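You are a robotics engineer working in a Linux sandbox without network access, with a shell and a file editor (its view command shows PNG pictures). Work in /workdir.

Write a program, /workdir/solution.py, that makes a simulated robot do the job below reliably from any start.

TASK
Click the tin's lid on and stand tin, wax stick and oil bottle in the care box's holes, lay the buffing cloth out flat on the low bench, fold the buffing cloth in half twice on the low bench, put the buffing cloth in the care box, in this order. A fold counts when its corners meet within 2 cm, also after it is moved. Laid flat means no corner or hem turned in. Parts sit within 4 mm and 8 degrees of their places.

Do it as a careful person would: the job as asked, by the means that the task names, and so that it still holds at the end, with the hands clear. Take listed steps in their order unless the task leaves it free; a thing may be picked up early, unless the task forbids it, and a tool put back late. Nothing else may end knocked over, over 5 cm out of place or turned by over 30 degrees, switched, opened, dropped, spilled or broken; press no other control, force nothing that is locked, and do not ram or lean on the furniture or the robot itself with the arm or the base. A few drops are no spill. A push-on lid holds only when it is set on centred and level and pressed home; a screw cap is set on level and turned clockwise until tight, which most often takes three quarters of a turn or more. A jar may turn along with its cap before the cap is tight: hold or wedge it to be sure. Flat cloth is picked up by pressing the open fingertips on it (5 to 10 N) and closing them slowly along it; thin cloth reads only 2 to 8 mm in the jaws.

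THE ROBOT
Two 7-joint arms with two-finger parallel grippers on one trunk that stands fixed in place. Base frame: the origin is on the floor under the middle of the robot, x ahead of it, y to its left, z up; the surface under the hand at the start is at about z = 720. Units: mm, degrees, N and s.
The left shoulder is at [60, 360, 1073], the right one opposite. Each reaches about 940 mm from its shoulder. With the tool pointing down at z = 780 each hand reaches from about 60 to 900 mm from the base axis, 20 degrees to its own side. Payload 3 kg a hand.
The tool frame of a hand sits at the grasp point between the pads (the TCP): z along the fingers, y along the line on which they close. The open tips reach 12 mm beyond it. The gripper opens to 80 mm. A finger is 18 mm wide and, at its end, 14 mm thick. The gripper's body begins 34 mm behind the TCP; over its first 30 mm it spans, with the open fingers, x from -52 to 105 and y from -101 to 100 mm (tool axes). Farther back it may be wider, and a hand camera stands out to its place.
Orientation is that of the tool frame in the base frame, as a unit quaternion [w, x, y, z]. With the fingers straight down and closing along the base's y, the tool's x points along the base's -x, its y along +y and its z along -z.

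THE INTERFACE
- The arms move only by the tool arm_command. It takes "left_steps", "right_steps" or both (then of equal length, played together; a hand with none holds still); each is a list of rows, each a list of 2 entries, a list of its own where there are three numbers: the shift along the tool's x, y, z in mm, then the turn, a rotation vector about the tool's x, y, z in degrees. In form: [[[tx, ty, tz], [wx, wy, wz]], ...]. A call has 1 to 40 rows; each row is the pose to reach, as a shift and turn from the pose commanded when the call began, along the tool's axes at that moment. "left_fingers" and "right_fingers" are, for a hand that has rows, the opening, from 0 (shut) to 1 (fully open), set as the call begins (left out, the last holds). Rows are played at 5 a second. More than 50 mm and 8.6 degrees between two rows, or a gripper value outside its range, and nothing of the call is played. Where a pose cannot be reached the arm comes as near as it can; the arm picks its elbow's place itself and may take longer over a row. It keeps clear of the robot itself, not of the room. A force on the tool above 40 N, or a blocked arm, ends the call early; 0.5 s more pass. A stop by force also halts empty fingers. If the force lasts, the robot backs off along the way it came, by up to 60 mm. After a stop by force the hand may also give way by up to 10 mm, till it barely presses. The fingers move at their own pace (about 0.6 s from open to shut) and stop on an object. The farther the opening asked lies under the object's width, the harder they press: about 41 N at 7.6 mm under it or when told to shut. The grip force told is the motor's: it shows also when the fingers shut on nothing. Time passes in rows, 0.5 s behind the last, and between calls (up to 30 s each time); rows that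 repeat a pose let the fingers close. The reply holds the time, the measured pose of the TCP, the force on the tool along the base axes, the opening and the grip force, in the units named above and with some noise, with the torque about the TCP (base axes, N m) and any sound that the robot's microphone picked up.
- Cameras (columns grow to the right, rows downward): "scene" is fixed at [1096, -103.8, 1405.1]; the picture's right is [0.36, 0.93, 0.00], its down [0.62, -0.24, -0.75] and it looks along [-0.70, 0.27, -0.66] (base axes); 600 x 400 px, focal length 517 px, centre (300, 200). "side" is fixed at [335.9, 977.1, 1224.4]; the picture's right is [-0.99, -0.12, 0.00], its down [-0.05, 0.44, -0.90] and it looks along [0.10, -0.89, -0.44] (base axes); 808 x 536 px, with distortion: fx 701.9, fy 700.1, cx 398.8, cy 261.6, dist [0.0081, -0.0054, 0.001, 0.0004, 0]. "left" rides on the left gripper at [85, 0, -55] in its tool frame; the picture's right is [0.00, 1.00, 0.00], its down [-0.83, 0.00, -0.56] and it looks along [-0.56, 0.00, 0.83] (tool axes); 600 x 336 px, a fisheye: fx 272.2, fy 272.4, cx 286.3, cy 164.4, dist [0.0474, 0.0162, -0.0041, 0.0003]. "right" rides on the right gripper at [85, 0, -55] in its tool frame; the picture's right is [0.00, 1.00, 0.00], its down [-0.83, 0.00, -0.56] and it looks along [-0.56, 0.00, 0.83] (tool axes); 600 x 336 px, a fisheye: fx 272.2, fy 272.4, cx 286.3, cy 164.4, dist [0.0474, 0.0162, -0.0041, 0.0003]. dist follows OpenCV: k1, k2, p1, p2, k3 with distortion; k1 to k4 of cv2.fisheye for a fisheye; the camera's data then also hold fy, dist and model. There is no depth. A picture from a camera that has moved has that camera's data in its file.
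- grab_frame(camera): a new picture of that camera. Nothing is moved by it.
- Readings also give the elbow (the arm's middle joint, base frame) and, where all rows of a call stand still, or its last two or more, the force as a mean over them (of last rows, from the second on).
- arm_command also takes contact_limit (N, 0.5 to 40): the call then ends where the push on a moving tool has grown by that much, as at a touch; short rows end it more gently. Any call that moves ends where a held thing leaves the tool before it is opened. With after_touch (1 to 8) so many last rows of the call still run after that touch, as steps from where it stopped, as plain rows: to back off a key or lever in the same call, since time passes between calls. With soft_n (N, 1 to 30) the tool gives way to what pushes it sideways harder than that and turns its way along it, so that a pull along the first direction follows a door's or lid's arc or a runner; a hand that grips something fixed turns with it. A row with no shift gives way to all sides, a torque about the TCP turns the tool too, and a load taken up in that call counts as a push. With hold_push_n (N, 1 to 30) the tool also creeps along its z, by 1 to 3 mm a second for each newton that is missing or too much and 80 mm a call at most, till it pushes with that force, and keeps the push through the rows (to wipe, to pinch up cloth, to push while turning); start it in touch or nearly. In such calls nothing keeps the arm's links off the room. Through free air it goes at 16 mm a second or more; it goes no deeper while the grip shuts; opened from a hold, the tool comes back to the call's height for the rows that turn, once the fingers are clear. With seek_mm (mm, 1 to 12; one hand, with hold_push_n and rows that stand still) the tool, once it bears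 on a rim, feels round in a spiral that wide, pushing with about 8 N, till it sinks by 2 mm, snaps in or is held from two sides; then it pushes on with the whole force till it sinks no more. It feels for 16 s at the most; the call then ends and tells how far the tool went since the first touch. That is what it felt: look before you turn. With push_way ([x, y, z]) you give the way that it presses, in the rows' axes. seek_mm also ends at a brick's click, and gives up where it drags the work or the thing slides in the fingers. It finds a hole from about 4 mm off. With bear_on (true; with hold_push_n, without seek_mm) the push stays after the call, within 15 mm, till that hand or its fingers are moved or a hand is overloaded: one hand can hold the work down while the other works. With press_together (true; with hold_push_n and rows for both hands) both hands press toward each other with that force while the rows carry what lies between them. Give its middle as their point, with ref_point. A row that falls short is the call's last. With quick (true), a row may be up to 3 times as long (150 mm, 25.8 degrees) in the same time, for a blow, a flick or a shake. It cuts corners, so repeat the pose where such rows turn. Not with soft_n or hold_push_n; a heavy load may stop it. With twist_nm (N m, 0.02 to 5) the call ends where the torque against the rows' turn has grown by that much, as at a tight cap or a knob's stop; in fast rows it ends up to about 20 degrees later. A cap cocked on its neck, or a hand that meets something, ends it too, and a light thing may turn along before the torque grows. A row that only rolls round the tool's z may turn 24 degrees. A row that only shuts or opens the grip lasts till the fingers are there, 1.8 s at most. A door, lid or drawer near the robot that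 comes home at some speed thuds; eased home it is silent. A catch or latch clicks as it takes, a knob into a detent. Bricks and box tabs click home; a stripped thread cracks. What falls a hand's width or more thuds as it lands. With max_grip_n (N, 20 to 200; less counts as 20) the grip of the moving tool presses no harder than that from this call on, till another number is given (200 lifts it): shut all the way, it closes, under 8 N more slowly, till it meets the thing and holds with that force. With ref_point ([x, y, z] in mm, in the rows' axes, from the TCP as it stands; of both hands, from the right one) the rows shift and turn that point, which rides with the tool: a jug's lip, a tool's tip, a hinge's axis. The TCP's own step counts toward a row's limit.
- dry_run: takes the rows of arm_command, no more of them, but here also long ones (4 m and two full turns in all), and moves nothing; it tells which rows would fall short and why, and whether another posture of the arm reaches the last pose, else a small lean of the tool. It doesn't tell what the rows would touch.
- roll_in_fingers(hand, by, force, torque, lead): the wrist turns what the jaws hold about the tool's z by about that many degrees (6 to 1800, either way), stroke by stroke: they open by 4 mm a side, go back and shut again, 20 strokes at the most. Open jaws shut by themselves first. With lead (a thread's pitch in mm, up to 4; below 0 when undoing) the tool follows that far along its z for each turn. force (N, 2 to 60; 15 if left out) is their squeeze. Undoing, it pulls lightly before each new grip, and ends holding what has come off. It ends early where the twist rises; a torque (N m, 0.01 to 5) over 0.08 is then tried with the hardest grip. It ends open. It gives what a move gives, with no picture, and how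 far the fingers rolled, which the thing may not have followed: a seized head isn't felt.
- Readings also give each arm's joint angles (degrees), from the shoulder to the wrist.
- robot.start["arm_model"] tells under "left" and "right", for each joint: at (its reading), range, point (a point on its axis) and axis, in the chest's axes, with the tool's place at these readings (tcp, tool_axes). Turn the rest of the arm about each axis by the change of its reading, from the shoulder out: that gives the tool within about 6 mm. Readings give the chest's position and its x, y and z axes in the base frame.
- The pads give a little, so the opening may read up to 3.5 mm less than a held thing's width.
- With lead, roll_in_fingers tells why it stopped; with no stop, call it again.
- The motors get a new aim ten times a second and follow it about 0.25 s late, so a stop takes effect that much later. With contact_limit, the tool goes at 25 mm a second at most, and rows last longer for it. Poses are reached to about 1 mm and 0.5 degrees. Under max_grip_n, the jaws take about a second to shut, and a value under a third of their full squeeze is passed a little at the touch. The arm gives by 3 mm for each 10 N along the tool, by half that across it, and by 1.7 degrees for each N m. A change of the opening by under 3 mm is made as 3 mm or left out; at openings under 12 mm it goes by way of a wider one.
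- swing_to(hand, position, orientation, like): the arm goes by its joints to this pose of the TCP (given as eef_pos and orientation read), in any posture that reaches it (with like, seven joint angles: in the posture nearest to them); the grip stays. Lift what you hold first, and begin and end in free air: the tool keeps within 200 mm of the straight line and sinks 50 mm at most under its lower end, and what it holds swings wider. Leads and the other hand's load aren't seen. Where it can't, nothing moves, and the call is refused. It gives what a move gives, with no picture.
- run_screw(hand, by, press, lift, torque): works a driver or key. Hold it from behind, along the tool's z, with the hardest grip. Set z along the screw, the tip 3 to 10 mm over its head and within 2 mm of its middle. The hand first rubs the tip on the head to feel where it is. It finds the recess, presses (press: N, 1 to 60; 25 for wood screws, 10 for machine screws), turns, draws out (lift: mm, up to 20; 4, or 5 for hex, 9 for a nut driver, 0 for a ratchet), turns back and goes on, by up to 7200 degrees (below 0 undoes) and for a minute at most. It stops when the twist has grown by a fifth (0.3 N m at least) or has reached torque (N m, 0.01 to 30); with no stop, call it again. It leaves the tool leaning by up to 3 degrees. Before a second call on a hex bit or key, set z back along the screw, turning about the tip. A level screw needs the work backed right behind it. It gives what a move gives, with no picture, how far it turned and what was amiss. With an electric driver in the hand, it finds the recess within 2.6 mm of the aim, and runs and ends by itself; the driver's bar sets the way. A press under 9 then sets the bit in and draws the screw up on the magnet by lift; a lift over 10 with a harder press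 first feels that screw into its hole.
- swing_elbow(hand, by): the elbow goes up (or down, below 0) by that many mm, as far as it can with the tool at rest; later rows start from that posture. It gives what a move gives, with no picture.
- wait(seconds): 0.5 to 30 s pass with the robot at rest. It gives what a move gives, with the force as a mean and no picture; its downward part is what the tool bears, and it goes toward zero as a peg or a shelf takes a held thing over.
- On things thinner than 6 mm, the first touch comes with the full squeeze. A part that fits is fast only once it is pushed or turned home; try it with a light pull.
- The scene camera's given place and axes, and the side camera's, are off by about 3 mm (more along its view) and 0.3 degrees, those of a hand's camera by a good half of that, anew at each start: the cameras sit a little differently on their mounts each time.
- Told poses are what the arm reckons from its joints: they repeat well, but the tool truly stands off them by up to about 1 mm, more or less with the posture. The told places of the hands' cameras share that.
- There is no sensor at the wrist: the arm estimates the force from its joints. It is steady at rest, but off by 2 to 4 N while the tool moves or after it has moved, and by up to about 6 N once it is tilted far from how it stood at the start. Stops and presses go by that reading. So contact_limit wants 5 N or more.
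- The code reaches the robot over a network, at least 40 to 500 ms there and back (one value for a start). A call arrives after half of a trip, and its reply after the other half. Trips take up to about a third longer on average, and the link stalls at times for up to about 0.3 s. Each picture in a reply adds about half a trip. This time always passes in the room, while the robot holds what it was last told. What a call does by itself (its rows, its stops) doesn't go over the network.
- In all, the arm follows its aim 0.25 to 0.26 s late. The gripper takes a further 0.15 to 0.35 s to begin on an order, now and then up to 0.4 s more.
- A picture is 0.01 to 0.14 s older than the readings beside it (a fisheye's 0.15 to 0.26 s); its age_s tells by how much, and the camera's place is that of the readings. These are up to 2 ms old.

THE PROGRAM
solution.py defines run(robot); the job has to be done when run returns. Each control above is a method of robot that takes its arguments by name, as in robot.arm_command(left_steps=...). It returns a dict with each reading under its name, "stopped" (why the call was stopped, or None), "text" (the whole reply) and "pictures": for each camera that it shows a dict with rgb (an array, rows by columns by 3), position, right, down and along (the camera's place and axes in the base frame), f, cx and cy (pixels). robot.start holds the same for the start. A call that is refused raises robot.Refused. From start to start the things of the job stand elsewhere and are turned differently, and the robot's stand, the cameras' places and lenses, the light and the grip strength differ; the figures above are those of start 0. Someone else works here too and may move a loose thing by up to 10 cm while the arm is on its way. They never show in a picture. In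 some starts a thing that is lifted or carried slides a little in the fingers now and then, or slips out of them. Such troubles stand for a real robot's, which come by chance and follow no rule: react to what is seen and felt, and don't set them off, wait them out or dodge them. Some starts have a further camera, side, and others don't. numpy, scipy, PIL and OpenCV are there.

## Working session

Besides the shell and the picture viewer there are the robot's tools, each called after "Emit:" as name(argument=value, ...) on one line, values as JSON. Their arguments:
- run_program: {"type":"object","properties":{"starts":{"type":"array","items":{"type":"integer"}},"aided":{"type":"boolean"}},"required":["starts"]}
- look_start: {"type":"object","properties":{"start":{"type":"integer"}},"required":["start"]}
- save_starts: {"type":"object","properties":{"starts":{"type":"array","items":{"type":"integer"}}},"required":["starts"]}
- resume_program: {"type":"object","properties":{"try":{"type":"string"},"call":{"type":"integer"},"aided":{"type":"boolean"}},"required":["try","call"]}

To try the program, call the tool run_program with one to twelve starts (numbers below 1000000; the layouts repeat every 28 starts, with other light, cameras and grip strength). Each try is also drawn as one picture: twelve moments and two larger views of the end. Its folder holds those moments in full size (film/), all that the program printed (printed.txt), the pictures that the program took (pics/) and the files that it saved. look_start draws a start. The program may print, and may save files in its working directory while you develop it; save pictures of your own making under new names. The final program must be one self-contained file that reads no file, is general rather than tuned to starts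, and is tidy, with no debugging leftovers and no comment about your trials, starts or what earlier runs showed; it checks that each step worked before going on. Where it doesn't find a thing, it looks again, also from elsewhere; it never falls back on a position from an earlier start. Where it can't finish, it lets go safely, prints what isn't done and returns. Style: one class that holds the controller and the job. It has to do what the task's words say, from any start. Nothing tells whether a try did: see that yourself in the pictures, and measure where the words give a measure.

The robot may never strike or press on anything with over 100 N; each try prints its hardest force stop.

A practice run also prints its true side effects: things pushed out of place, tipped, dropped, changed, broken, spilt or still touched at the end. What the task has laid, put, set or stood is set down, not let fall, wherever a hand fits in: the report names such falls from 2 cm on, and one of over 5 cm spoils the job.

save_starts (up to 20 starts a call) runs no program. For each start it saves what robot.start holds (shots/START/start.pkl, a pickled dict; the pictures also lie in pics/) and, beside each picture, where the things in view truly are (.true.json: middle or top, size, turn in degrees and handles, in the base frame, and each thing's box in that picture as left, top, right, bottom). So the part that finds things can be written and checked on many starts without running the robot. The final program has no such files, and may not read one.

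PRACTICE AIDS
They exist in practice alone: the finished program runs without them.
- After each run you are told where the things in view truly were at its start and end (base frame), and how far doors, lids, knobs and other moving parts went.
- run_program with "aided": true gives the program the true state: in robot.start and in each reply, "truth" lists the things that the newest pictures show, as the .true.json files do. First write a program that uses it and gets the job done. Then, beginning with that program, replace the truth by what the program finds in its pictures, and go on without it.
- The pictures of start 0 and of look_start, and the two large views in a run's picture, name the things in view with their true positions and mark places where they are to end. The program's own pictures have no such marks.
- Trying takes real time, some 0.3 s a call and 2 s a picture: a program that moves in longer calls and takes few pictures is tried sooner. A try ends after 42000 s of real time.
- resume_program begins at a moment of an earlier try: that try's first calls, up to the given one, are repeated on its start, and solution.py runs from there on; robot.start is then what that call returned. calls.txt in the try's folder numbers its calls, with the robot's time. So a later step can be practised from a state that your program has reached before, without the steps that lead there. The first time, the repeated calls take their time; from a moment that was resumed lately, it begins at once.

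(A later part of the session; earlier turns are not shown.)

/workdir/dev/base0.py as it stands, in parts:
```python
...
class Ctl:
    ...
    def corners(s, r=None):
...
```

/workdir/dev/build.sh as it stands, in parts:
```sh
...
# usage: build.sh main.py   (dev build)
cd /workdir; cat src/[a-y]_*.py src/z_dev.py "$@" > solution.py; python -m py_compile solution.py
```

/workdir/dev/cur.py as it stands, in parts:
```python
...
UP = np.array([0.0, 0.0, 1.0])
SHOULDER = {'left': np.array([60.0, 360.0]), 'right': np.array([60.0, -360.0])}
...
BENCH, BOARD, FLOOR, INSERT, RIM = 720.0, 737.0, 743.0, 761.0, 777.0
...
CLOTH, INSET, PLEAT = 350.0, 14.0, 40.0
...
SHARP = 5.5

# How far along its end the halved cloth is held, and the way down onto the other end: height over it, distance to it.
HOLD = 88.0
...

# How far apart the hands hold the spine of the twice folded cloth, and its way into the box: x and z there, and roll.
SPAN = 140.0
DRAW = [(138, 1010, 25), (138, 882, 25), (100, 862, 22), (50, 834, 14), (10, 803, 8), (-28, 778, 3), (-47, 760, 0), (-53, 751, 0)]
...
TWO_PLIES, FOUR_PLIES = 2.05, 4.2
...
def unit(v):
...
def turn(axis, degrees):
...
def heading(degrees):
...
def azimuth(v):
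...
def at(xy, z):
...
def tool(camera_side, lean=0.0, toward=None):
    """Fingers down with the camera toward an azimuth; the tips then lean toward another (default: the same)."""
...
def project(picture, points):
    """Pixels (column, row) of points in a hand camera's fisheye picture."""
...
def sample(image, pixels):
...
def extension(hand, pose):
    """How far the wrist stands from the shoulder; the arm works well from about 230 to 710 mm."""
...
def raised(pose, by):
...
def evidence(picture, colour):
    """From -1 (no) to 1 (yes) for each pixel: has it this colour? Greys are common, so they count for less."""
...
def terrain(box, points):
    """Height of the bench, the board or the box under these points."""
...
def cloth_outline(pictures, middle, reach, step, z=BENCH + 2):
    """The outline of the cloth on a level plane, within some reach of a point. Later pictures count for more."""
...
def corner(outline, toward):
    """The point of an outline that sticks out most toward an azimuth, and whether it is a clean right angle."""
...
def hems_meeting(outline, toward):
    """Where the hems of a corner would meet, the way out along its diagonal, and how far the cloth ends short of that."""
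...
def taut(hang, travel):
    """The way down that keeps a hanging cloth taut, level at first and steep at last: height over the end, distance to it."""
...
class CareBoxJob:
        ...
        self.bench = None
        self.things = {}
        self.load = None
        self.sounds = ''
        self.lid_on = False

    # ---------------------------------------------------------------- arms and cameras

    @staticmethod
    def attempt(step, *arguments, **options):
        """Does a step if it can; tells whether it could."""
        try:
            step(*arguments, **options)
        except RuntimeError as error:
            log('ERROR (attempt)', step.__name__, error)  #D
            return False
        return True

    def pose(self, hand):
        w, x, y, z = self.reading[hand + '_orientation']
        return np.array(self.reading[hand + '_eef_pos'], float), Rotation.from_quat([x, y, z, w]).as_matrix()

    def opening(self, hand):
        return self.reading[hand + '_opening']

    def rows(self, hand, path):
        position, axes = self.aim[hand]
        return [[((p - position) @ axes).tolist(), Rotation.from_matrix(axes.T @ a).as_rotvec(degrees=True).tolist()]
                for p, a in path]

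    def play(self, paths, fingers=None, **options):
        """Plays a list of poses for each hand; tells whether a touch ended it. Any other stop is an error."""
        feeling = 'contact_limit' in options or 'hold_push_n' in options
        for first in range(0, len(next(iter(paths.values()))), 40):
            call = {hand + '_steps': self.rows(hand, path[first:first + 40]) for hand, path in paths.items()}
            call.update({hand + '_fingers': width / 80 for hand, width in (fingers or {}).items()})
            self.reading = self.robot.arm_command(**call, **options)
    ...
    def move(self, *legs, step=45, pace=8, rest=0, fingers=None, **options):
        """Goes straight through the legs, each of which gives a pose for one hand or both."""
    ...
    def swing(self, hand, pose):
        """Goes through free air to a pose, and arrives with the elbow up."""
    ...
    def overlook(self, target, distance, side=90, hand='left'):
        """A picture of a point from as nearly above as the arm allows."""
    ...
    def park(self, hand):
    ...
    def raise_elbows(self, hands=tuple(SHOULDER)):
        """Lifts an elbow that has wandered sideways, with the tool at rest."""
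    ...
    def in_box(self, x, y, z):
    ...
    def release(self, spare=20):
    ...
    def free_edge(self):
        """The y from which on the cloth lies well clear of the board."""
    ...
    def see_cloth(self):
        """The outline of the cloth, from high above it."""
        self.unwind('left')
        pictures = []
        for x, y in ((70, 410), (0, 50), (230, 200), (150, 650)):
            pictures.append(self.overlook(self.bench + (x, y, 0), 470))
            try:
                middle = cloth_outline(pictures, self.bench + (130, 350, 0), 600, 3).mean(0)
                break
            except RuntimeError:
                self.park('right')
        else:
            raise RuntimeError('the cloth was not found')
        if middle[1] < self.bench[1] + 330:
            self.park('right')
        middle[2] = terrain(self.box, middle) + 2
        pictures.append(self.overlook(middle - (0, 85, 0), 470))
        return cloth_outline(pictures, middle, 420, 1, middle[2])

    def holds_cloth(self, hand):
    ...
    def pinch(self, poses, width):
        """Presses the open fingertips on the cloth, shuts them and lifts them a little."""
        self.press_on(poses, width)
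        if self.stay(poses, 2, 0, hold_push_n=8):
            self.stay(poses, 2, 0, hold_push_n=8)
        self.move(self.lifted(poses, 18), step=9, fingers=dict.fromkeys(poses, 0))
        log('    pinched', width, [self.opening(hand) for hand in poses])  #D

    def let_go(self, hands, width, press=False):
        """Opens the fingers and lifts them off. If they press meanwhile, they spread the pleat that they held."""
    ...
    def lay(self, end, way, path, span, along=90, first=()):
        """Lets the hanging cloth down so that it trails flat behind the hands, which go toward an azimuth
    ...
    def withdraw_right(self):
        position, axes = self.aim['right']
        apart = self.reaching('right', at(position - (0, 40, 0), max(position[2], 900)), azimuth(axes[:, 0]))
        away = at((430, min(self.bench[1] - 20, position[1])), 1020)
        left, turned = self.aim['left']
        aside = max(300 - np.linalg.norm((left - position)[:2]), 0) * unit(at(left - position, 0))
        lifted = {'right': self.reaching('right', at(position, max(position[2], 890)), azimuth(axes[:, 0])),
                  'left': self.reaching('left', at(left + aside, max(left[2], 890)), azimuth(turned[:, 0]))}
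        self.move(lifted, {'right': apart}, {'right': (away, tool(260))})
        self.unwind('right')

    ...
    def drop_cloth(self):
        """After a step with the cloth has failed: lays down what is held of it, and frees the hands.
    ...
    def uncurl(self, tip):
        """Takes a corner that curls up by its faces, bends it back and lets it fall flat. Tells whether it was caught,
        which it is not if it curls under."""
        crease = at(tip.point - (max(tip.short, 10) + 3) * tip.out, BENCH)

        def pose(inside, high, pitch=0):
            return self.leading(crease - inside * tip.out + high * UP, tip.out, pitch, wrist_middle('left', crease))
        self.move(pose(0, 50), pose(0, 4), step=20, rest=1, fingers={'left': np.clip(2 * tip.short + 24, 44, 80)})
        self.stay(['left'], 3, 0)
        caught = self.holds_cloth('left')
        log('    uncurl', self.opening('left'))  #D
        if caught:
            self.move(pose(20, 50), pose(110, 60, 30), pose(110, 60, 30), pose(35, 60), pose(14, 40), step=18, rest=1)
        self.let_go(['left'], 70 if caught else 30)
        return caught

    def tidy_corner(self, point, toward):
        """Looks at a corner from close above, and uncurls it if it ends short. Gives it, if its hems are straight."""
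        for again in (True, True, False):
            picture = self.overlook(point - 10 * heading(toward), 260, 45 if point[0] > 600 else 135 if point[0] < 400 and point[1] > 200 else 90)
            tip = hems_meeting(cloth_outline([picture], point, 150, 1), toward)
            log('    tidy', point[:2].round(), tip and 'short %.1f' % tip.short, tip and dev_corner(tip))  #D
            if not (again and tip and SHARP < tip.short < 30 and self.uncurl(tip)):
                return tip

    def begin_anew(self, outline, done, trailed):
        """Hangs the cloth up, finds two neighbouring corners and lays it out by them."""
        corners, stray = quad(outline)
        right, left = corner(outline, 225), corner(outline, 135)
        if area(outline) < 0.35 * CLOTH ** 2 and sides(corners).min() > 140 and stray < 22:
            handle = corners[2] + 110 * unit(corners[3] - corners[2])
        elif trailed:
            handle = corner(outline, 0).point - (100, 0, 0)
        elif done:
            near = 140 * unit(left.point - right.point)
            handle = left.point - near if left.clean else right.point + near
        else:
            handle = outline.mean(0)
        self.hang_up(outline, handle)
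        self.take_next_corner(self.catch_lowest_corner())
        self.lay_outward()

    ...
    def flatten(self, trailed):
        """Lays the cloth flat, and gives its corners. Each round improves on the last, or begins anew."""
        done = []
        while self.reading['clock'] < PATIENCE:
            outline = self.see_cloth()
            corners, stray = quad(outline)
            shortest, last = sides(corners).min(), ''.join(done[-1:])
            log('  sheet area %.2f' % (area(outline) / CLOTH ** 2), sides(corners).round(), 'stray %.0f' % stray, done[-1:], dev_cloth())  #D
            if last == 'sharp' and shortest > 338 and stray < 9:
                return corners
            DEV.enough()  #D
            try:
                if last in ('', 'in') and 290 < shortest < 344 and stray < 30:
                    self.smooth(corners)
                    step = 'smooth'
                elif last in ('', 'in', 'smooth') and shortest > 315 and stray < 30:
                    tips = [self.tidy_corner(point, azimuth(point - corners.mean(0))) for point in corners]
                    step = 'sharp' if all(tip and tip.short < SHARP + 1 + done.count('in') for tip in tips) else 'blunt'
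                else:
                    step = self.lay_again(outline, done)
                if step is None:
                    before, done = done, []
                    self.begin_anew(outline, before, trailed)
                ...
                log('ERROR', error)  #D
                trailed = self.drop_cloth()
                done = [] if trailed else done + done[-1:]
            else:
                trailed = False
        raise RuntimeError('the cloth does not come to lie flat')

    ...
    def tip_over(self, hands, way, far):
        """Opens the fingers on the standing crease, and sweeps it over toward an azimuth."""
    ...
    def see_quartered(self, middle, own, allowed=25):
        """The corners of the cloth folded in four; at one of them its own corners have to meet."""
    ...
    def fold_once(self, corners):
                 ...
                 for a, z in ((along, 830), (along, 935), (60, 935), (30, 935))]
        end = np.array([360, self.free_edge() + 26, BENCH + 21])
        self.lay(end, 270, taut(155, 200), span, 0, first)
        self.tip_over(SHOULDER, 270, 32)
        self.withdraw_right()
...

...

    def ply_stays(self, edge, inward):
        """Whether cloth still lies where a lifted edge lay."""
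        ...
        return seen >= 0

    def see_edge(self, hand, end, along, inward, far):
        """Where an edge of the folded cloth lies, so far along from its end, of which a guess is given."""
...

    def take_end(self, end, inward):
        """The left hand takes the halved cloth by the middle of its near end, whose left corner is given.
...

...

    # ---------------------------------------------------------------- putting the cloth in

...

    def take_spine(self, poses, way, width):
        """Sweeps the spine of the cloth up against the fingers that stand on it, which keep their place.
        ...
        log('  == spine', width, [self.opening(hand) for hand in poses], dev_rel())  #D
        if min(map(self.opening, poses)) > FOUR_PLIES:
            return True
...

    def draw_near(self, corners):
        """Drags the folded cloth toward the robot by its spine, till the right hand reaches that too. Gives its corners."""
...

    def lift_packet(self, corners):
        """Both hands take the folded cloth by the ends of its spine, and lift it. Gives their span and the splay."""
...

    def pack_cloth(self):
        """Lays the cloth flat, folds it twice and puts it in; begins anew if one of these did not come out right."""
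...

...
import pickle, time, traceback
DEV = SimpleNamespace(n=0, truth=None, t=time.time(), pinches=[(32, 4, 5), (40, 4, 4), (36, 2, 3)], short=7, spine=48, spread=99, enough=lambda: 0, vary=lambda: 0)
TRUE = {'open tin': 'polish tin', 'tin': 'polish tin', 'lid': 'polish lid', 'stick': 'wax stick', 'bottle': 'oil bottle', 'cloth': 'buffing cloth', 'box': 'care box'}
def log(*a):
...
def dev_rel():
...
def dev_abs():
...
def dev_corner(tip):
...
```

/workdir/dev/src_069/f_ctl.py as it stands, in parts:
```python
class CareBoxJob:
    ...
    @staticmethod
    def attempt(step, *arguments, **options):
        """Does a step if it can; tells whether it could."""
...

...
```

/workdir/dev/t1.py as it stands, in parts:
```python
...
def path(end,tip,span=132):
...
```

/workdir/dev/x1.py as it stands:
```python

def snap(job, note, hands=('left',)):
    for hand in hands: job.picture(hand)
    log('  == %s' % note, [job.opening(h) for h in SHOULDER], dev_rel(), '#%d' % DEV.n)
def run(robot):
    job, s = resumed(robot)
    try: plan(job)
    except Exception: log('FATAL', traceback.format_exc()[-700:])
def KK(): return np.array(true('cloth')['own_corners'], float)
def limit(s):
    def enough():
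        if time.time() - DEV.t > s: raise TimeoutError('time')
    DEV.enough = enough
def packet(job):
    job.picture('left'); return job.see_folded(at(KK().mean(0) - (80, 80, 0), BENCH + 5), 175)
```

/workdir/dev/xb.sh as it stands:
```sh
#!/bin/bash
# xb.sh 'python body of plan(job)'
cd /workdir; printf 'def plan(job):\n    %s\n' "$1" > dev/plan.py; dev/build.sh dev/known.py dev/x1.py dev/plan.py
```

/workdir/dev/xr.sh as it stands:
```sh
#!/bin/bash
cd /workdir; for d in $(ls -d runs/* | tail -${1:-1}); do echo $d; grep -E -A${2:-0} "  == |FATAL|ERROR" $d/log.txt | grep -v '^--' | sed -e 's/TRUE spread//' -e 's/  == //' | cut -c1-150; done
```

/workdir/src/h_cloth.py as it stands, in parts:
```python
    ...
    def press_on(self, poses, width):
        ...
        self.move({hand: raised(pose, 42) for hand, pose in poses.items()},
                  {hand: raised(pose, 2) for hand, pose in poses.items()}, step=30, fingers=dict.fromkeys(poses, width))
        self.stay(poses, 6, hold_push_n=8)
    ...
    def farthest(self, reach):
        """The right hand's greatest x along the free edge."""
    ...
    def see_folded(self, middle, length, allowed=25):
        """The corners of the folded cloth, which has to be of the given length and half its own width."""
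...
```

```bash
cd /workdir; cp -r src dev/src_072; python - <<'E'
import re
p='src/h_cloth.py'; s=open(p).read()
def rep(a,b,n=1):
    global s
    assert s.count(a)>=1, a
    s=s.replace(a,b,n)
def between(a,b,new):
    global s
    i=s.index(a); j=s.index(b,i); s=s[:i]+new+s[j:]
# pinch: a stop while lifting is no error
rep("""        self.move(self.lifted(poses, 18), step=9, fingers=dict.fromkeys(poses, 0))
""","""        lifted = self.lifted(poses, 18)
        if not self.attempt(self.move, lifted, step=9, fingers=dict.fromkeys(poses, 0)):
            self.move(lifted, step=9, rest=2, fingers=dict.fromkeys(poses, 0))
""")
rep("away = at((430, min(self.bench[1] - 20, position[1])), 1020)","away = at((440, min(self.bench[1] - 190, position[1])), 1040)")
rep("""        if middle[1] < self.bench[1] + 330:
            self.park('right')
""","""        if middle[1] < self.aim['right'][0][1] + 480:
            self.park('right')
""")
rep("""        self.move(pose(0, 50), pose(0, 4), step=20, rest=1, fingers={'left': np.clip(2 * tip.short + 24, 44, 80)})
""","""        if any(terrain(self.box, crease + (width / 2 + 20) * heading(side)) > BENCH for side in azimuth(tip.out) + np.array([-20, 20, 160, 200])):
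            return False
        self.move(pose(0, 50), pose(0, 4), step=20, rest=1, fingers={'left': width})
""")
rep("""        crease = at(tip.point - (max(tip.short, 10) + 3) * tip.out, BENCH)
""","""        crease = at(tip.point - (max(tip.short, 10) + 3) * tip.out, BENCH)
        width = np.clip(2 * tip.short + 24, 44, 80)
""")
between("        for again in (True, True, False):","    def begin_anew","""        before = 32
        for again in (True, True, False):
            picture = self.overlook(point - 10 * heading(toward), 260, 45 if point[0] > 600 else 135 if point[0] < 400 and point[1] > 200 else 90)
            tip = hems_meeting(cloth_outline([picture], point, 150, 1), toward)
            log('    tidy', point[:2].round(), tip and 'short %.1f' % tip.short, tip and dev_corner(tip))  #D
            if not (again and tip and SHARP < tip.short < before - 2 and self.uncurl(tip)):
                return tip
            before = tip.short

""")
rep("""        done = []
        while self""","""        done, failures = [], 0
        while self""")
rep("""                if last in ('', 'in') and 290 < shortest < 344 and stray < 30:""","""                if failures > 1:
                    step = None
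                elif last in ('', 'in') and 290 < shortest < 344 and stray < 30:""")
rep("""                trailed = self.drop_cloth()
                done = [] if trailed else done + done[-1:]
            else:
                trailed = False
""","""                trailed = self.drop_cloth()
                done, failures = ([], 0) if trailed else (done + done[-1:], failures + 1)
            else:
                trailed, failures = False, 0
""")
rep("""        end = np.array([360, self.free_edge() + 26, BENCH + 21])
        self.lay(end, 270, taut(155, 200), span, 0, first)
""","""        end = np.array([384, self.free_edge() + 26, BENCH + 21])
        room = SHOULDER['right'][1] + np.sqrt(900 ** 2 - (end[0] - SHOULDER['right'][0]) ** 2) - end[1]
        self.lay(end, 270, [(above, before * np.clip(room / 300, 0.6, 1)) for above, before in DOUBLED], span, 0, first)
""")
between("    def ply_stays","    def see_edge",'''    @staticmethod
    def abreast(middle, span, way, roll):
        """Both hands with their fingertips at the ends of a span across a way, closing along it and leaning toward it
        by the roll. The right one also leans toward the left one, the more the farther it has to reach."""
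        across = np.cross(UP, way)

        def pose(side, splay):
            axes = turn(-across, roll) @ tool(azimuth(side), -splay)
            return middle + span / 2 * side - 12 * axes[:, 2], axes
        poses = [pose(-across, splay) for splay in range(6, 22)]
        return {'left': pose(across, 0), 'right': next((p for p in poses if extension('right', p) < 704), poses[-1])}

    def ply_stays(self, edge, inward):
        """Whether cloth still lies where a lifted edge lay."""
        picture = self.picture('left')
        behind = np.array([edge + 8 * inward + aside * np.cross(inward, UP) for aside in range(0, 40, 2)])
        seen = sample(evidence(picture, 'cloth'), project(picture, behind[None])).mean()
        log('  == left behind %.2f' % seen, dev_rel())  #D
        return seen >= 0

''')
between("    def take_end","    # ---------------------------------------------------------------- putting",'''    def see_end(self, ends, inward):
        """Where both hands go on an edge of the folded cloth, whose right and left ends are given roughly:
        the middle between them, their span, and the way across the edge away from the robot."""
        across = unit(ends[1] - ends[0])
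        right = self.see_edge('right', ends[0], across, inward, 15)
        left = self.see_edge('left', ends[1], -across, inward, DEV.inset)
        return (left + right) / 2, np.linalg.norm(left - right), np.cross(unit(left - right), UP)

    def hover_at(self, ends):
        """Brings both hands over the near edge of the folded cloth, and looks where they go on it."""
        middle, way = ends.mean(0), np.cross(unit(ends[1] - ends[0]), UP)
        if np.linalg.norm(self.aim['right'][0] - middle) > 200:
            self.swing('left', raised(self.abreast(middle + 50 * way, SPAN + 200, way, 0)['left'], 200))
            self.swing('right', raised(self.abreast(middle + 50 * way, SPAN + 100, way, 0)['right'], 160))
        self.move(self.abreast(middle + 20 * way + 90 * UP, SPAN, way, 0), rest=2, fingers=dict.fromkeys(SHOULDER, 70))
        return self.see_end(ends, way)

    def take_end(self, ends):
        """Both hands take the halved cloth by its near end. One finger of each stands on the cloth, and the other
        sweeps both plies up from beside it. If a ply stays behind, the other is laid back and they try again."""
        for width, beside, roll in DEV.pinches:
            edge, span, way = self.hover_at(ends)
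            point = edge + (width / 2 - beside) * way + UP
            self.pinch(self.abreast(point, span, way, roll), width)
            self.picture('left'); self.picture('right'); log('  == grip', width, [self.opening(hand) for hand in SHOULDER], dev_rel())  #D
            if self.opening('left') > TWO_PLIES and self.holds_cloth('right'):
                lifted = self.abreast(point + 15 * way + 30 * UP, span, way, 0)
                self.move(lifted, self.abreast(point + 50 * way + 55 * UP, span, way, 0), step=20, rest=2)
                if not self.ply_stays(edge + span / 2 * np.cross(UP, way), way):
                    return point, span, way
                self.move(lifted, step=15)
            self.move(self.abreast(point + 4 * UP, span, way, 0), step=15)
            self.let_go(list(SHOULDER), 64)
        raise RuntimeError('the cloth cannot be taken by both its plies')

    def fold_again(self, corners):
        """Lifts the near end of the halved cloth, which draws the far end within reach, and lays it on that."""
        start, span, way = self.take_end(corners[:2])
        across = np.cross(UP, way)
        top = start + (FAR_END - 195 - start[0]) * way + 205 * UP
        for _ in range(3):
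            self.move(self.abreast(top, span, way, -10), step=20, rest=2)
            expected = at(top + 195 * way + CLOTH / 4 * across, BENCH + 3)
            far = corner(cloth_outline([self.picture('left')], expected, 130, 1, BENCH + 3), azimuth(way + across)).point
            log('  == drawn', top.round(), far.round(), dev_abs())  #D
            if far[0] < FAR_END + 12:
                break
            top = top + 0.7 * (far[0] - FAR_END) * UP
        end = at(far - (span / 2 + DEV.inset) * across, BENCH)
        self.move(*(self.abreast(end + above * UP - before * way, span, way, 0) for above, before in OVER), step=20, rest=2)
        end, _, way = self.see_end([far - CLOTH / 2 * across, far], -way)
        self.move(self.abreast(at(end - DEV.short * way, BENCH + DEV.land), span, way, 0), step=15, rest=1)
        if not all(self.holds_cloth(hand) for hand in SHOULDER):
            raise RuntimeError('the cloth has slipped out')
        self.picture('left'); self.picture('right'); log('  == over', dev_rel())  #D
        DEV.release(self, way)
        self.withdraw_right()
        return self.see_quartered(at(end - 85 * way, BENCH + 5), 2)

''')
between("    @staticmethod\n    def abreast(middle, span, way, roll, splay)","    def take_spine","")
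between("    def draw_near","    def pack_cloth",'''    def lift_packet(self, ends):
        """Both hands take the folded cloth by the ends of its spine, and lift it. Gives their span."""
        for width in (DEV.spine, 56):
            edge, span, way = self.hover_at(ends)
            middle = edge + (width / 2 - 5) * way + 5 * UP
            if self.take_spine(self.abreast(middle, span, way, 4), way, width):
                self.move(*(self.abreast(middle + onward * way + high * UP, span, way, roll)
                            for onward, high, roll in ((25, 35, 5), (55, 110, 10), (90, 200, 15), (110, 280, 20))), step=25)
                return span
        raise RuntimeError('the cloth cannot be taken by all its plies')

    def put_in_box(self, corners):
        """Carries the folded cloth by its spine, and draws it in over the far wall of the box, which keeps its plies flat."""
        span, way = self.lift_packet(corners[:2]), self.box.axes[:, 0]
        legs = [self.abreast(self.in_box(x, -42, z), span, way, roll) for x, z, roll in DRAW]
        self.move(legs[0], step=35, rest=2)
        self.raise_elbows()
        self.picture('left'); log('  == hanging', [self.opening(hand) for hand in SHOULDER], dev_rel())  #D
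        if not all(self.holds_cloth(hand) for hand in SHOULDER):
            raise RuntimeError('the cloth has slipped out')
        self.move(*legs[1:], step=20, rest=1)
        self.picture('left'); log('  == down', dev_rel())  #D
        self.tip_over(SHOULDER, azimuth(-way), 20)
        self.move(self.lifted(SHOULDER, 110))
        self.swing('right', (at(SHOULDER['right'] + (300, -330), 1100), tool(180)))
        return self.see_quartered(self.in_box(0, -39, FLOOR + 5), 2, 40)

''')
rep("if min(map(self.opening, poses)) > FOUR_PLIES:","if self.opening('left') > FOUR_PLIES and self.opening('right') > TWO_PLIES:")
open(p,'w').write(s)
p='src/a_head.py'; s=open(p).read()
between("# How far along its end","# How far apart the hands hold",'''# The way down for the cloth that hangs doubled: height over its end, and distance to it.
DOUBLED = [(162, 300), (138, 200), (113, 122), (85, 66), (57, 30), (28, 8), (0, 0)]

# The x to which the far end of the halved cloth is drawn, and the near end's way down onto it: height, and distance.
FAR_END = 560.0
OVER = [(160, 182), (152, 145), (72, 62)]

''')
open(p,'w').write(s)
p='src/z_dev.py'; s=open(p).read()
rep("pinches=[(32, 4, 5), (40, 4, 4), (36, 2, 3)], short=7,","pinches=[(32, 4, 5)] * 3, short=7, inset=22, land=14, release=lambda job, way: job.let_go(list(SHOULDER), 36),")
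open(p,'w').write(s)
E
sed -n '/^def terrain/,/^def squat/p' src/d_see.py; cat src/[a-y]_*.py src/z_dev.py > dev/cur.py; cat > dev/t_f2.py <<'E'
import sys; sys.path.insert(0,'/workdir/dev')
from kin import L, Rr
import cur as S, numpy as np
J=S.CareBoxJob; way=np.array([1.,0,0]); UP=S.UP
for bx,by in ((500,-180),(450,-180),(500,-130),(500,-80),(500,-30),(450,20)):
    y=by+292+13+15+68; e=np.array([372.,y,722]); p=e+12*way; sp=136
    A=lambda m,r: J.abreast(np.array(m,float),sp,way,r)
    F=S.FAR_END; s=np.array([F-178,y,722.]); m=s+19*way+5*UP
    legs=[A(e+20*way+90*UP,0),A(p+70*UP,5),A(p,5),A(p+50*way+55*UP,0),A((F-195,y,928),-10)]+[A((F-b,y,720+a),0) for a,b in S.OVER]+[A((F-7,y,734),0),A(s+20*way+90*UP,0),A(m+42*UP,4),A(m,4)]
    legs+=[A(m+o*way+h*UP,r) for o,h,r in ((25,35,5),(55,110,10),(90,200,15),(110,280,20))]+[A((bx+x,by-42,z),r) for x,z,r in S.DRAW]
    print((bx,by),'L',[round(S.extension('left',l['left'])) for l in legs]); print('   R',[round(S.extension('right',l['right'])) for l in legs],'splay',round(np.degrees(np.arccos(-legs[8]['right'][1][2,2]))))
E
python dev/t_f2.py
```

```text
def terrain(box, points):
    """Height of the bench, the board or the box under these points."""
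    x, y = np.moveaxis((points - box.middle) @ box.axes, -1, 0)[:2]
    z = np.where((abs(x) < 135) & (abs(y - 50) < 220), BOARD, BENCH)
    z = np.where((abs(x) < 120) & (abs(y) < 157.5), RIM, z)
    z = np.where((abs(x) < 112) & (abs(y + 37) < 112.5), FLOOR, z)
    z = np.where((abs(x) < 112) & (abs(y - 116) < 33.5), INSERT, z)
    for hole_x, hole_y, half in HOLES.values():
        z = np.where(np.hypot(x - hole_x, y - hole_y) < half + 5, FLOOR, z)
    return z


def squat(name):
(500, -180) L [258, 239, 268, 305, 280, 242, 277, 363, 429, 267, 265, 282, 287, 283, 302, 322, 633, 623, 604, 589, 579, 569, 567, 565]
   R [496, 485, 501, 526, 504, 486, 507, 564, 612, 502, 500, 510, 514, 512, 523, 536, 420, 410, 382, 358, 342, 326, 322, 320] splay 6
(450, -180) L [258, 239, 268, 305, 280, 242, 277, 363, 429, 267, 265, 282, 287, 283, 302, 322, 600, 589, 571, 558, 549, 540, 538, 537]
   R [496, 485, 501, 526, 504, 486, 507, 564, 612, 502, 500, 510, 514, 512, 523, 536, 372, 360, 333, 309, 294, 279, 276, 273] splay 6
(500, -130) L [249, 230, 260, 298, 272, 233, 269, 357, 424, 259, 257, 274, 280, 275, 294, 315, 598, 588, 568, 552, 541, 531, 528, 526]
   R [538, 527, 542, 565, 545, 528, 548, 602, 647, 543, 541, 550, 554, 552, 563, 575, 427, 417, 390, 366, 351, 335, 331, 329] splay 6
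(500, -80) L [248, 229, 259, 297, 271, 232, 268, 356, 423, 258, 255, 273, 278, 274, 293, 314, 565, 555, 534, 517, 506, 495, 492, 490]
   R [580, 571, 584, 606, 587, 572, 590, 641, 683, 585, 584, 592, 596, 594, 604, 615, 439, 430, 403, 380, 364, 350, 346, 343] splay 6
(500, -30) L [254, 235, 265, 302, 276, 238, 274, 360, 427, 264, 261, 279, 284, 280, 298, 319, 535, 524, 502, 484, 472, 460, 457, 455]
   R [624, 615, 627, 648, 630, 616, 633, 681, 702, 629, 627, 635, 638, 637, 646, 657, 455, 446, 420, 398, 383, 369, 365, 363] splay 14
(450, 20) L [267, 249, 277, 313, 288, 252, 286, 370, 435, 276, 274, 290, 296, 292, 310, 330, 466, 455, 432, 414, 402, 391, 389, 387]
   R [668, 660, 671, 691, 674, 661, 677, 703, 726, 673, 671, 679, 682, 680, 689, 699, 432, 422, 398, 378, 365, 352, 350, 348] splay 21
```

```bash
cd /workdir; python - <<'E'
p='src/h_cloth.py'; s=open(p).read()
def rep(a,b,n=1):
    global s
    assert s.count(a)>=1, a
    s=s.replace(a,b,n)
rep("""        across = np.cross(UP, way)
        top = start + (FAR_END - 195 - start[0]) * way + 205 * UP
""","""        across, goal = np.cross(UP, way), min(self.farthest(825), 560)
        top = start + (goal - 195 - start[0]) * way + 205 * UP
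""")
rep("far[0] < FAR_END + 12","far[0] < goal + 12"); rep("(far[0] - FAR_END)","(far[0] - goal)")
rep("span, way, 0) for above, before in OVER), step=20, rest=2)","span, way, roll) for above, before, roll in OVER),\n                  step=20, rest=2)")
open(p,'w').write(s)
p='src/a_head.py'; s=open(p).read()
rep("""# The x to which the far end of the halved cloth is drawn, and the near end's way down onto it: height, and distance.
FAR_END = 560.0
OVER = [(160, 182), (152, 145), (72, 62)]""","""# The way of one end of the halved cloth down onto the other: height, distance to go, and the hands' roll.
OVER = [(160, 182, -9), (152, 145, -4), (72, 62, 0)]""")
open(p,'w').write(s)
E
python dev/state.py; grep -c . dev/known.py; sed -n '188,192p' runs/072_start234/calls.txt | cut -c1-120; cat >> dev/x1.py <<'E'
def strip(job):
    job.picture('left'); return job.see_folded(at(KK().mean(0) - (0, 85, 0), BENCH + 3), CLOTH)
E
dev/xb.sh 'c = job.fold_again(strip(job)); job.put_in_box(c)'; python dev/names.py
```

```text
[84, 85, 86, 87, 88, 89, 90, 91, 92, 93, 94, 95, 112, 113, 117, 118, 120, 121, 122, 123, 125, 126, 129, 133, 140, 142, 143, 145, 146, 148, 149, 151, 152, 157, 160, 162, 168, 170, 171, 172, 173, 175, 177, 179, 180, 185, 188, 191, 196, 198, 200, 202, 204, 205, 207, 209, 213, 216, 218, 222, 225, 227, 228, 230, 232, 234, 235, 238, 239, 241, 244, 247]
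15
188 313.8 s arm_command
189 318.0 s arm_command
190 318.1 s grab_frame
191 320.5 s arm_command
192 320.6 s grab_frame
missing attrs set() unused methods set()
unused globals {'limit', 'snap', 'run', 'packet'}
```

Emit:
resume_program(try="072_start234", call=190, aided=true)

```text
start 234: the program ran to its end; ended at 331 s after 11 calls; force stops 0; side effects: care cloth is still touched; picture: runs/074_start234/film.png
truly, at the start (base frame, mm): polish tin middle [349.0, 40.0, 754.0], turned -90.0 degrees; wax stick middle [495.0, 38.0, 768.0], turned -82.0 degrees; oil bottle middle [550.0, 38.0, 783.0], turned -90.0 degrees; polish lid middle [438.0, 38.0, 743.0], turned -90.0 degrees; buffing cloth middle [452.0, 263.0, 739.0], its own corners [[443.0, 410.0, 727.0], [459.0, 253.0, 721.0], [439.0, 156.0, 721.0], [382.0, 284.0, 721.0]], 25% lying open; low bench top [583.0, 240.0, 720.0], turned -90.0 degrees; care box top [450.0, -219.0, 743.0], turned -90.0 degrees; care box middle [450.0, -180.0, 757.0], turned -90.0 degrees; care kit board middle [450.0, -130.0, 735.0], turned -90.0 degrees
truly, at the end (base frame, mm): polish tin middle [385.0, -66.0, 760.0], turned -108.0 degrees; wax stick middle [461.0, -65.0, 774.0], turned -90.0 degrees; oil bottle middle [521.0, -65.0, 789.0], turned -90.0 degrees; polish lid middle [385.0, -66.0, 775.0], turned -109.0 degrees; buffing cloth middle [522.0, 207.0, 723.0], its own corners [[359.0, 294.0, 733.0], [359.0, 287.0, 725.0], [697.0, 291.0, 721.0], [695.0, 295.0, 728.0]], 50% lying open; low bench top [583.0, 240.0, 720.0], turned -90.0 degrees; care box top [450.0, -219.0, 743.0], turned -90.0 degrees; care kit board middle [450.0, -130.0, 735.0], turned -90.0 degrees; care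 box middle [450.0, -180.0, 757.0], turned -90.0 degrees; folded orange t-shirt middle [476.0, 703.0, 729.0], turned -91.0 degrees
truly, parts that move: first castor fork turns from 0 (shut) to 360 (open) degrees: 0 at the start, 0 to 0 on the way, 0 at the end; first castor wheel turns from 0 (shut) to 360 (open) degrees: -0 at the start, -0 to -0 on the way, -0 at the end
```

```bash
cd /workdir; cut -c1-260 runs/074_start234/log.txt | tail -32
```

```text
  #4 l t=322.0 rt=1652 n=1 swing at [398. 374. 935.] err [-0.8 -0.1  0.1] 0.1 F [2. 2. 2.] op 80.0 J [28, -27, -36, 165, -24, 41, -77]  
  #5 r t=323.9 rt=1655 n=1 swing at [389.  83. 895.] err [ 0.3  0.2 -0.3] 0.3 F [-1. -1.  1.] op 24.0 J [73, 15, -20, 130, 16, 32, -47]  
  #6 l t=325.7 rt=1658 n=6  at [366. 275. 825.] err [ 1.1  0.1 -0.2] 0.1 F [0. 1. 1.] op 69.8 J [46, -2, -32, 170, -6, 12, -72]  
  #6 r t=325.7 rt=1658 n=6  at [360. 134. 825.] err [-0.1  0.1  0.2] 0.3 F [ 1. -2.  1.] op 69.8 J [73, 27, -14, 124, 22, 25, -46]  
  #7 picture right see_edge 
     cloth [[346, 294, 722], [346, 288, 721], [701, 289, 721], [699, 293, 728]] top 733.0 open 0.51
    corner [344. 125.] angle 89 [0.5 1. ]
    end [344. 125. 723.] edge [345. 140. 723.] [[346, 294, 722], [346, 288, 721], [701, 289, 721], [699, 293, 728]]
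  #8 picture left see_edge 
     cloth [[346, 294, 722], [346, 288, 721], [701, 289, 721], [699, 293, 728]] top 733.0 open 0.51
    corner [348. 293.] angle 89 [3.6 1. ]
    end [348. 293. 723.] edge [345. 271. 723.] [[346, 294, 722], [346, 288, 721], [701, 289, 721], [699, 293, 728]]
  #9 l t=328.0 rt=1667 n=4  at [357. 270. 738.] err [ 0.6 -0.8  0.2] 0.3 F [1. 2. 2.] op 32.0 J [22, 24, -3, 168, 2, -16, -73]  
  #9 r t=328.0 rt=1667 n=4  at [356. 140. 738.] err [0.1 0.8 0.4] 0.4 F [ 1. -1.  0.] op 31.7 J [74, 40, -11, 121, 24, 13, -47]  
  #10 l t=329.8 rt=1677 n=6 hold_p at [358. 270. 735.] err [ 1.6 -0.3 -3.1] 0.2 F [-1.  2.  7.] op 32.0 J [21, 24, -3, 168, 2, -17, -73]  
  #10 r t=329.8 rt=1677 n=6 hold_p at [356. 140. 736.] err [ 0.4  1.1 -2.1] 0.3 F [-1. -3.  6.] op 32.0 J [74, 40, -11, 121, 24, 13, -47]  
  #11 l t=331.4 rt=1688 n=2 hold_p at [359. 270. 739.] err [ 0.8 -0.9  4.5] 0.4 F [ 0. -1. 12.] op 4.5 J [22, 24, -3, 168, 2, -16, -73]  
  #11 r t=331.4 rt=1688 n=2 hold_p at [357. 142. 739.] err [1.4 2.1 3.5] 0.7 F [2. 1. 8.] op 1.9 J [74, 40, -11, 121, 23, 12, -47]  
FATAL ~~~~^^^^^
  File "solution.py", line 1816, in plan
    c = job.fold_again(strip(job)); job.put_in_box(c)
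  File "solution.py", line 1591, in fold_again
    start, span, way = self.take_end(corners[:2])
                       ~~~~~~~~~~~~~^^^^^^^^^^^^^
  File "solution.py", line 1577, in take_end
    self.pinch(self.abreast(point, span, way, roll), width)
    ~~~~~~~~~~^^^^^^^^^^^^^^^^^^^^^^^^^^^^^^^^^^^^^^^^^^^^^
  File "solution.py", line 1107, in pinch
    if not self.attempt(self.move, lifted, step=9, fingers=dict.fromkeys(poses, 0)):
           ~~~~~~~~~~~~^^^^^^^^^^^^^^^^^^^^^^^^^^^^^^^^^^^^^^^^^^^^^^^^^^^^^^^^^^^^
TypeError: CareBoxJob.attempt() got multiple values for argument 'step'
```

```bash
cd /workdir; sed -i 's/def attempt(step, \*arguments/def attempt(step, \/, *arguments/' src/f_ctl.py; dev/xb.sh 'c = job.fold_again(strip(job)); job.put_in_box(c)'; ls dev/fake.py; sed -n 1,40p dev/fake.py | cut -c1-200
```

```text
dev/fake.py
import sys,pickle,json,glob,copy; sys.path.insert(0,'/workdir/dev')
import numpy as np
from kin import L,Rr,Rot
class Fake:
    class Refused(Exception): pass
    def __init__(s,n):
        s.start=pickle.load(open(f'/workdir/shots/{n}/start.pkl','rb'))
        th={}
        for f in glob.glob(f'/workdir/shots/{n}/pics/*.true.json'):
            for t in json.load(open(f))['things']: th[t['name']+str('top' in t)]=t
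        s.start['truth']=list(th.values())
        s.arm={'left':L,'right':Rr}; s.q={h:np.array(s.start[h+'_joint angles']) for h in s.arm}
        s.c={h:s.arm[h].fk(s.q[h])[:2] for h in s.arm}; s.t=0; s.op={h:80 for h in s.arm}
    def reply(s):
        r=dict(s.start); r['clock']=round(s.t,1); r['pictures']={}
        for h in s.arm:
            p,R,_,_=s.arm[h].fk(s.q[h]); x,y,z,w=Rot.from_matrix(R).as_quat()
            r[h+'_eef_pos']=p.tolist(); r[h+'_orientation']=[w,x,y,z]; r[h+'_joint angles']=s.q[h].tolist(); r[h+'_opening']=s.op[h]
        return r
    def arm_command(s,**k):
        for h in s.arm:
            if h+'_fingers' in k: s.op[h]=max(3,80*k[h+'_fingers'])
            if h+'_steps' in k:
                p0,R0=s.c[h]; rows=k[h+'_steps']; assert len(rows)<=40
                worst=0
                for t,w in rows:
                    p=p0+R0@np.array(t); R=R0@Rot.from_rotvec(w,degrees=True).as_matrix()
                    assert np.linalg.norm(p-s.c[h][0])<=50.01 and np.degrees(Rot.from_matrix(R.T@s.c[h][1]).magnitude())<=24
                    s.c[h]=(p,R); s.q[h],e,a=s.arm[h].ik(p,R,s.q[h],it=25); worst=max(worst,e+3*a)
                if worst>2: print('short',h,round(worst),s.c[h][0].round(),s.q[h].round())
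                s.c[h]=s.arm[h].fk(s.q[h])[:2]
        s.t+=len(rows)/5+0.7
        return s.reply()
    def grab_frame(s,camera):
        s.t+=0.3
        p=dict(s.start['pictures'][camera]); return {'pictures':{camera:p},'truth':s.start['truth']}
```

Emit:
resume_program(try="072_start234", call=190, aided=true)

```text
start 234: the program ran to its end; ended at 328 s after 9 calls; force stops 0; side effects: none; picture: runs/075_start234/film.png
truly, at the start (base frame, mm): polish tin middle [349.0, 40.0, 754.0], turned -90.0 degrees; wax stick middle [495.0, 38.0, 768.0], turned -82.0 degrees; oil bottle middle [550.0, 38.0, 783.0], turned -90.0 degrees; polish lid middle [438.0, 38.0, 743.0], turned -90.0 degrees; buffing cloth middle [452.0, 263.0, 739.0], its own corners [[443.0, 410.0, 727.0], [459.0, 253.0, 721.0], [439.0, 156.0, 721.0], [382.0, 284.0, 721.0]], 25% lying open; low bench top [583.0, 240.0, 720.0], turned -90.0 degrees; care box top [450.0, -219.0, 743.0], turned -90.0 degrees; care box middle [450.0, -180.0, 757.0], turned -90.0 degrees; care kit board middle [450.0, -130.0, 735.0], turned -90.0 degrees
truly, at the end (base frame, mm): polish tin middle [385.0, -66.0, 760.0], turned -108.0 degrees; wax stick middle [461.0, -65.0, 774.0], turned -90.0 degrees; oil bottle middle [521.0, -65.0, 789.0], turned -90.0 degrees; polish lid middle [385.0, -66.0, 775.0], turned -109.0 degrees; buffing cloth middle [524.0, 208.0, 723.0], its own corners [[346.0, 294.0, 722.0], [346.0, 288.0, 721.0], [701.0, 289.0, 721.0], [699.0, 293.0, 728.0]], 51% lying open; low bench top [583.0, 240.0, 720.0], turned -90.0 degrees; care box top [450.0, -219.0, 743.0], turned -90.0 degrees; care kit board middle [450.0, -130.0, 735.0], turned -90.0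 degrees; care box middle [450.0, -180.0, 757.0], turned -90.0 degrees; folded orange t-shirt middle [476.0, 703.0, 729.0], turned -91.0 degrees
```

```bash
cd /workdir; dev/xr.sh 1; ls runs/075*/p*.pkl | sed 's/.*\///' | paste -sd' '
```

```text
runs/075_start234
folded 350.0 [173. 351. 173. 363.] stray 4 TRUE open 0.51 top 733 sides [6, 355, 8, 353] diag [355, 353] z [2, 1, 1, 8]
FATAL aised(pose, 2) for hand, pose in poses.items()}, step=30, fingers=dict.fromkeys(poses, width))
p001_strip.pkl p003_overlook.pkl p007_see_edge.pkl p008_see_edge.pkl
```

```bash
cd /workdir; tail -12 runs/075_start234/log.txt | cut -c1-330
```

```text
    end [347. 293. 723.] edge [345. 271. 723.] [[346, 294, 722], [346, 288, 721], [701, 289, 721], [699, 293, 728]]
  #9 l t=327.7 rt=21 n=4  at [364. 274. 816.] err [ 7.6  3.8 77.6] 4.6 F [-0.  0.  1.] op 32.0 J [32, 0, -16, 171, -1, 8, -75] stopped in row 2 (left hand): the arm was blocked (arm near the other arm); the commanded pose is now the measured one 
  #9 r t=327.7 rt=21 n=4  at [362. 135. 817.] err [ 6.5 -5.  79.1] 4.7 F [ 2. -0.  1.] op 31.7 J [73, 28, -13, 124, 21, 24, -45] stopped in row 2 (left hand): the arm was blocked (arm near the other arm); the commanded pose is now the measured one 
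FATAL aised(pose, 2) for hand, pose in poses.items()}, step=30, fingers=dict.fromkeys(poses, width))
              ^^^^^^^^^^^^^^^^^^^^^^^^^^^^^^^^^^^^^^^^^^^^^^^^^^^^^^^^^^^^^^^^^^^^^^^^^^^^^^^^^^^^^^^^^^^^^^^^^^^^^^
  File "solution.py", line 597, in move
    return self.play({hand: path[1:] + path[-1:] * rest for hand, path in paths.items()}, fingers, **options)
           ~~~~~~~~~^^^^^^^^^^^^^^^^^^^^^^^^^^^^^^^^^^^^^^^^^^^^^^^^^^^^^^^^^^^^^^^^^^^^^^^^^^^^^^^^^^^^^^^^^
  File "solution.py", line 586, in play
    raise RuntimeError(stopped or 'an arm fell short')
RuntimeError: stopped in row 2 (left hand): the arm was blocked (arm near the other arm); the commanded pose is now the measured one
```

```bash
cd /workdir; python - <<'E'
p='src/h_cloth.py'; s=open(p).read()
def rep(a,b,n=1):
    global s
    assert s.count(a)>=1, a
    s=s.replace(a,b,n)
rep("for splay in range(6, 22)]","for splay in range(10, 22)]")
rep("across, inward, 15)","across, inward, 14)")
rep("{hand: raised(pose, 2) for hand, pose in poses.items()}, step=30,","{hand: raised(pose, 2) for hand, pose in poses.items()}, step=22,")
open(p,'w').write(s)
p='src/z_dev.py'; s=open(p).read()
rep("inset=22","inset=20")
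open(p,'w').write(s)
E
dev/xb.sh 'c = job.fold_again(strip(job)); job.put_in_box(c)'
```

```text
(no output)
```

Emit:
resume_program(try="072_start234", call=190, aided=true)

```text
start 234: the program ran to its end; ended at 419 s after 64 calls; force stops 0; side effects: none; picture: runs/076_start234/film.png
truly, at the start (base frame, mm): polish tin middle [349.0, 40.0, 754.0], turned -90.0 degrees; wax stick middle [495.0, 38.0, 768.0], turned -82.0 degrees; oil bottle middle [550.0, 38.0, 783.0], turned -90.0 degrees; polish lid middle [438.0, 38.0, 743.0], turned -90.0 degrees; buffing cloth middle [452.0, 263.0, 739.0], its own corners [[443.0, 410.0, 727.0], [459.0, 253.0, 721.0], [439.0, 156.0, 721.0], [382.0, 284.0, 721.0]], 25% lying open; low bench top [583.0, 240.0, 720.0], turned -90.0 degrees; care box top [450.0, -219.0, 743.0], turned -90.0 degrees; care box middle [450.0, -180.0, 757.0], turned -90.0 degrees; care kit board middle [450.0, -130.0, 735.0], turned -90.0 degrees
truly, at the end (base frame, mm): polish tin middle [385.0, -66.0, 760.0], turned -108.0 degrees; wax stick middle [461.0, -65.0, 774.0], turned -90.0 degrees; oil bottle middle [521.0, -65.0, 789.0], turned -90.0 degrees; polish lid middle [385.0, -66.0, 775.0], turned -109.0 degrees; buffing cloth middle [460.0, -212.0, 747.0], its own corners [[535.0, -123.0, 750.0], [523.0, -122.0, 755.0], [545.0, -128.0, 744.0], [547.0, -126.0, 751.0]], 26% lying open; low bench top [583.0, 240.0, 720.0], turned -90.0 degrees; care box top [450.0, -219.0, 743.0], turned -90.0 degrees; care box middle [450.0, -180.0, 757.0], turned -90.0 degrees; care kit board middle [450.0, -130.0, 735.0], turned -90.0 degrees
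```

```bash
cd /workdir; dev/xr.sh 1; ls runs/076*/p*.pkl | sed 's/.*\///' | paste -sd' '
```

```text
runs/076_start234
folded 350.0 [173. 351. 173. 363.] stray 4 TRUE open 0.51 top 733 sides [6, 355, 8, 353] diag [355, 353] z [2, 1, 1, 8]
grip 32 [2.6, 1.6]  338 / 339 [[0, 0, 24], [0, -7, 22], [338, -1, 1], [336, 3, 8]] top 747
left behind -1.00  287 / 293 [[0, 0, 61], [0, -7, 59], [287, -1, 1], [285, 3, 8]] top 783
drawn [365. 207. 929.] [577. 294. 723.] [[367, 294, 931], [366, 287, 929], [578, 294, 721], [575, 297, 728]]
drawn [365. 207. 941.] [573. 294. 723.] [[367, 294, 943], [366, 287, 941], [574, 294, 721], [571, 297, 728]]
drawn [365. 207. 950.] [563. 293. 723.] [[368, 294, 951], [367, 287, 949], [564, 294, 721], [561, 297, 728]]
over  13 / 19 [[0, 0, 17], [0, -6, 14], [11, 1, 1], [9, 4, 1]] top 740
folded 175.0 [178. 178. 175. 172.] stray 4  10 / 13 [[0, 0, 11], [-4, -5, 12], [-4, 2, 1], [-6, 5, 5]] top 738
spread 9.6
spine 48 [7.7, 11.5]  17 / 20 [[0, 0, 10], [-16, 1, 12], [1, -1, 1], [-1, 2, 6]] top 757
hanging [8.0, 11.5]  19 / 48 [[0, 0, 147], [1, 2, 163], [-16, -6, 119], [-6, -2, 125]] top 1032
down  23 / 24 [[0, 0, 30], [-12, 1, 35], [9, -5, 24], [11, -3, 31]] top 781
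folded 175.0 [176. 183. 178. 176.] stray 9  24 / 25 [[0, 0, 30], [-12, 1, 35], [10, -5, 24], [12, -3, 31]] top 760
spread 15.0
p001_strip.pkl p003_overlook.pkl p007_see_edge.pkl p008_see_edge.pkl p013_take_end.pkl p014_take_end.pkl p016_ply_stays.pkl p018_fold_again.pkl p020_fold_again.pkl p022_fold_again.pkl p024_see_edge.pkl p025_see_edge.pkl p027_fold_again.pkl p028_fold_again.pkl p034_overlook.pkl p037_overlook.pkl p041_see_edge.pkl p042_see_edge.pkl p047_take_spine.pkl p048_take_spine.pkl p053_put_in_box.pkl p055_put_in_box.pkl p062_overlook.pkl p064_overlook.pkl
```

```bash
cd /workdir; d=runs/076_start234; python dev/show.py raw 3 0.8 $d/p0{13,14,22,27,28,34,37,47,48,53,55,62}_*.pkl
```

```text
(no output)
```

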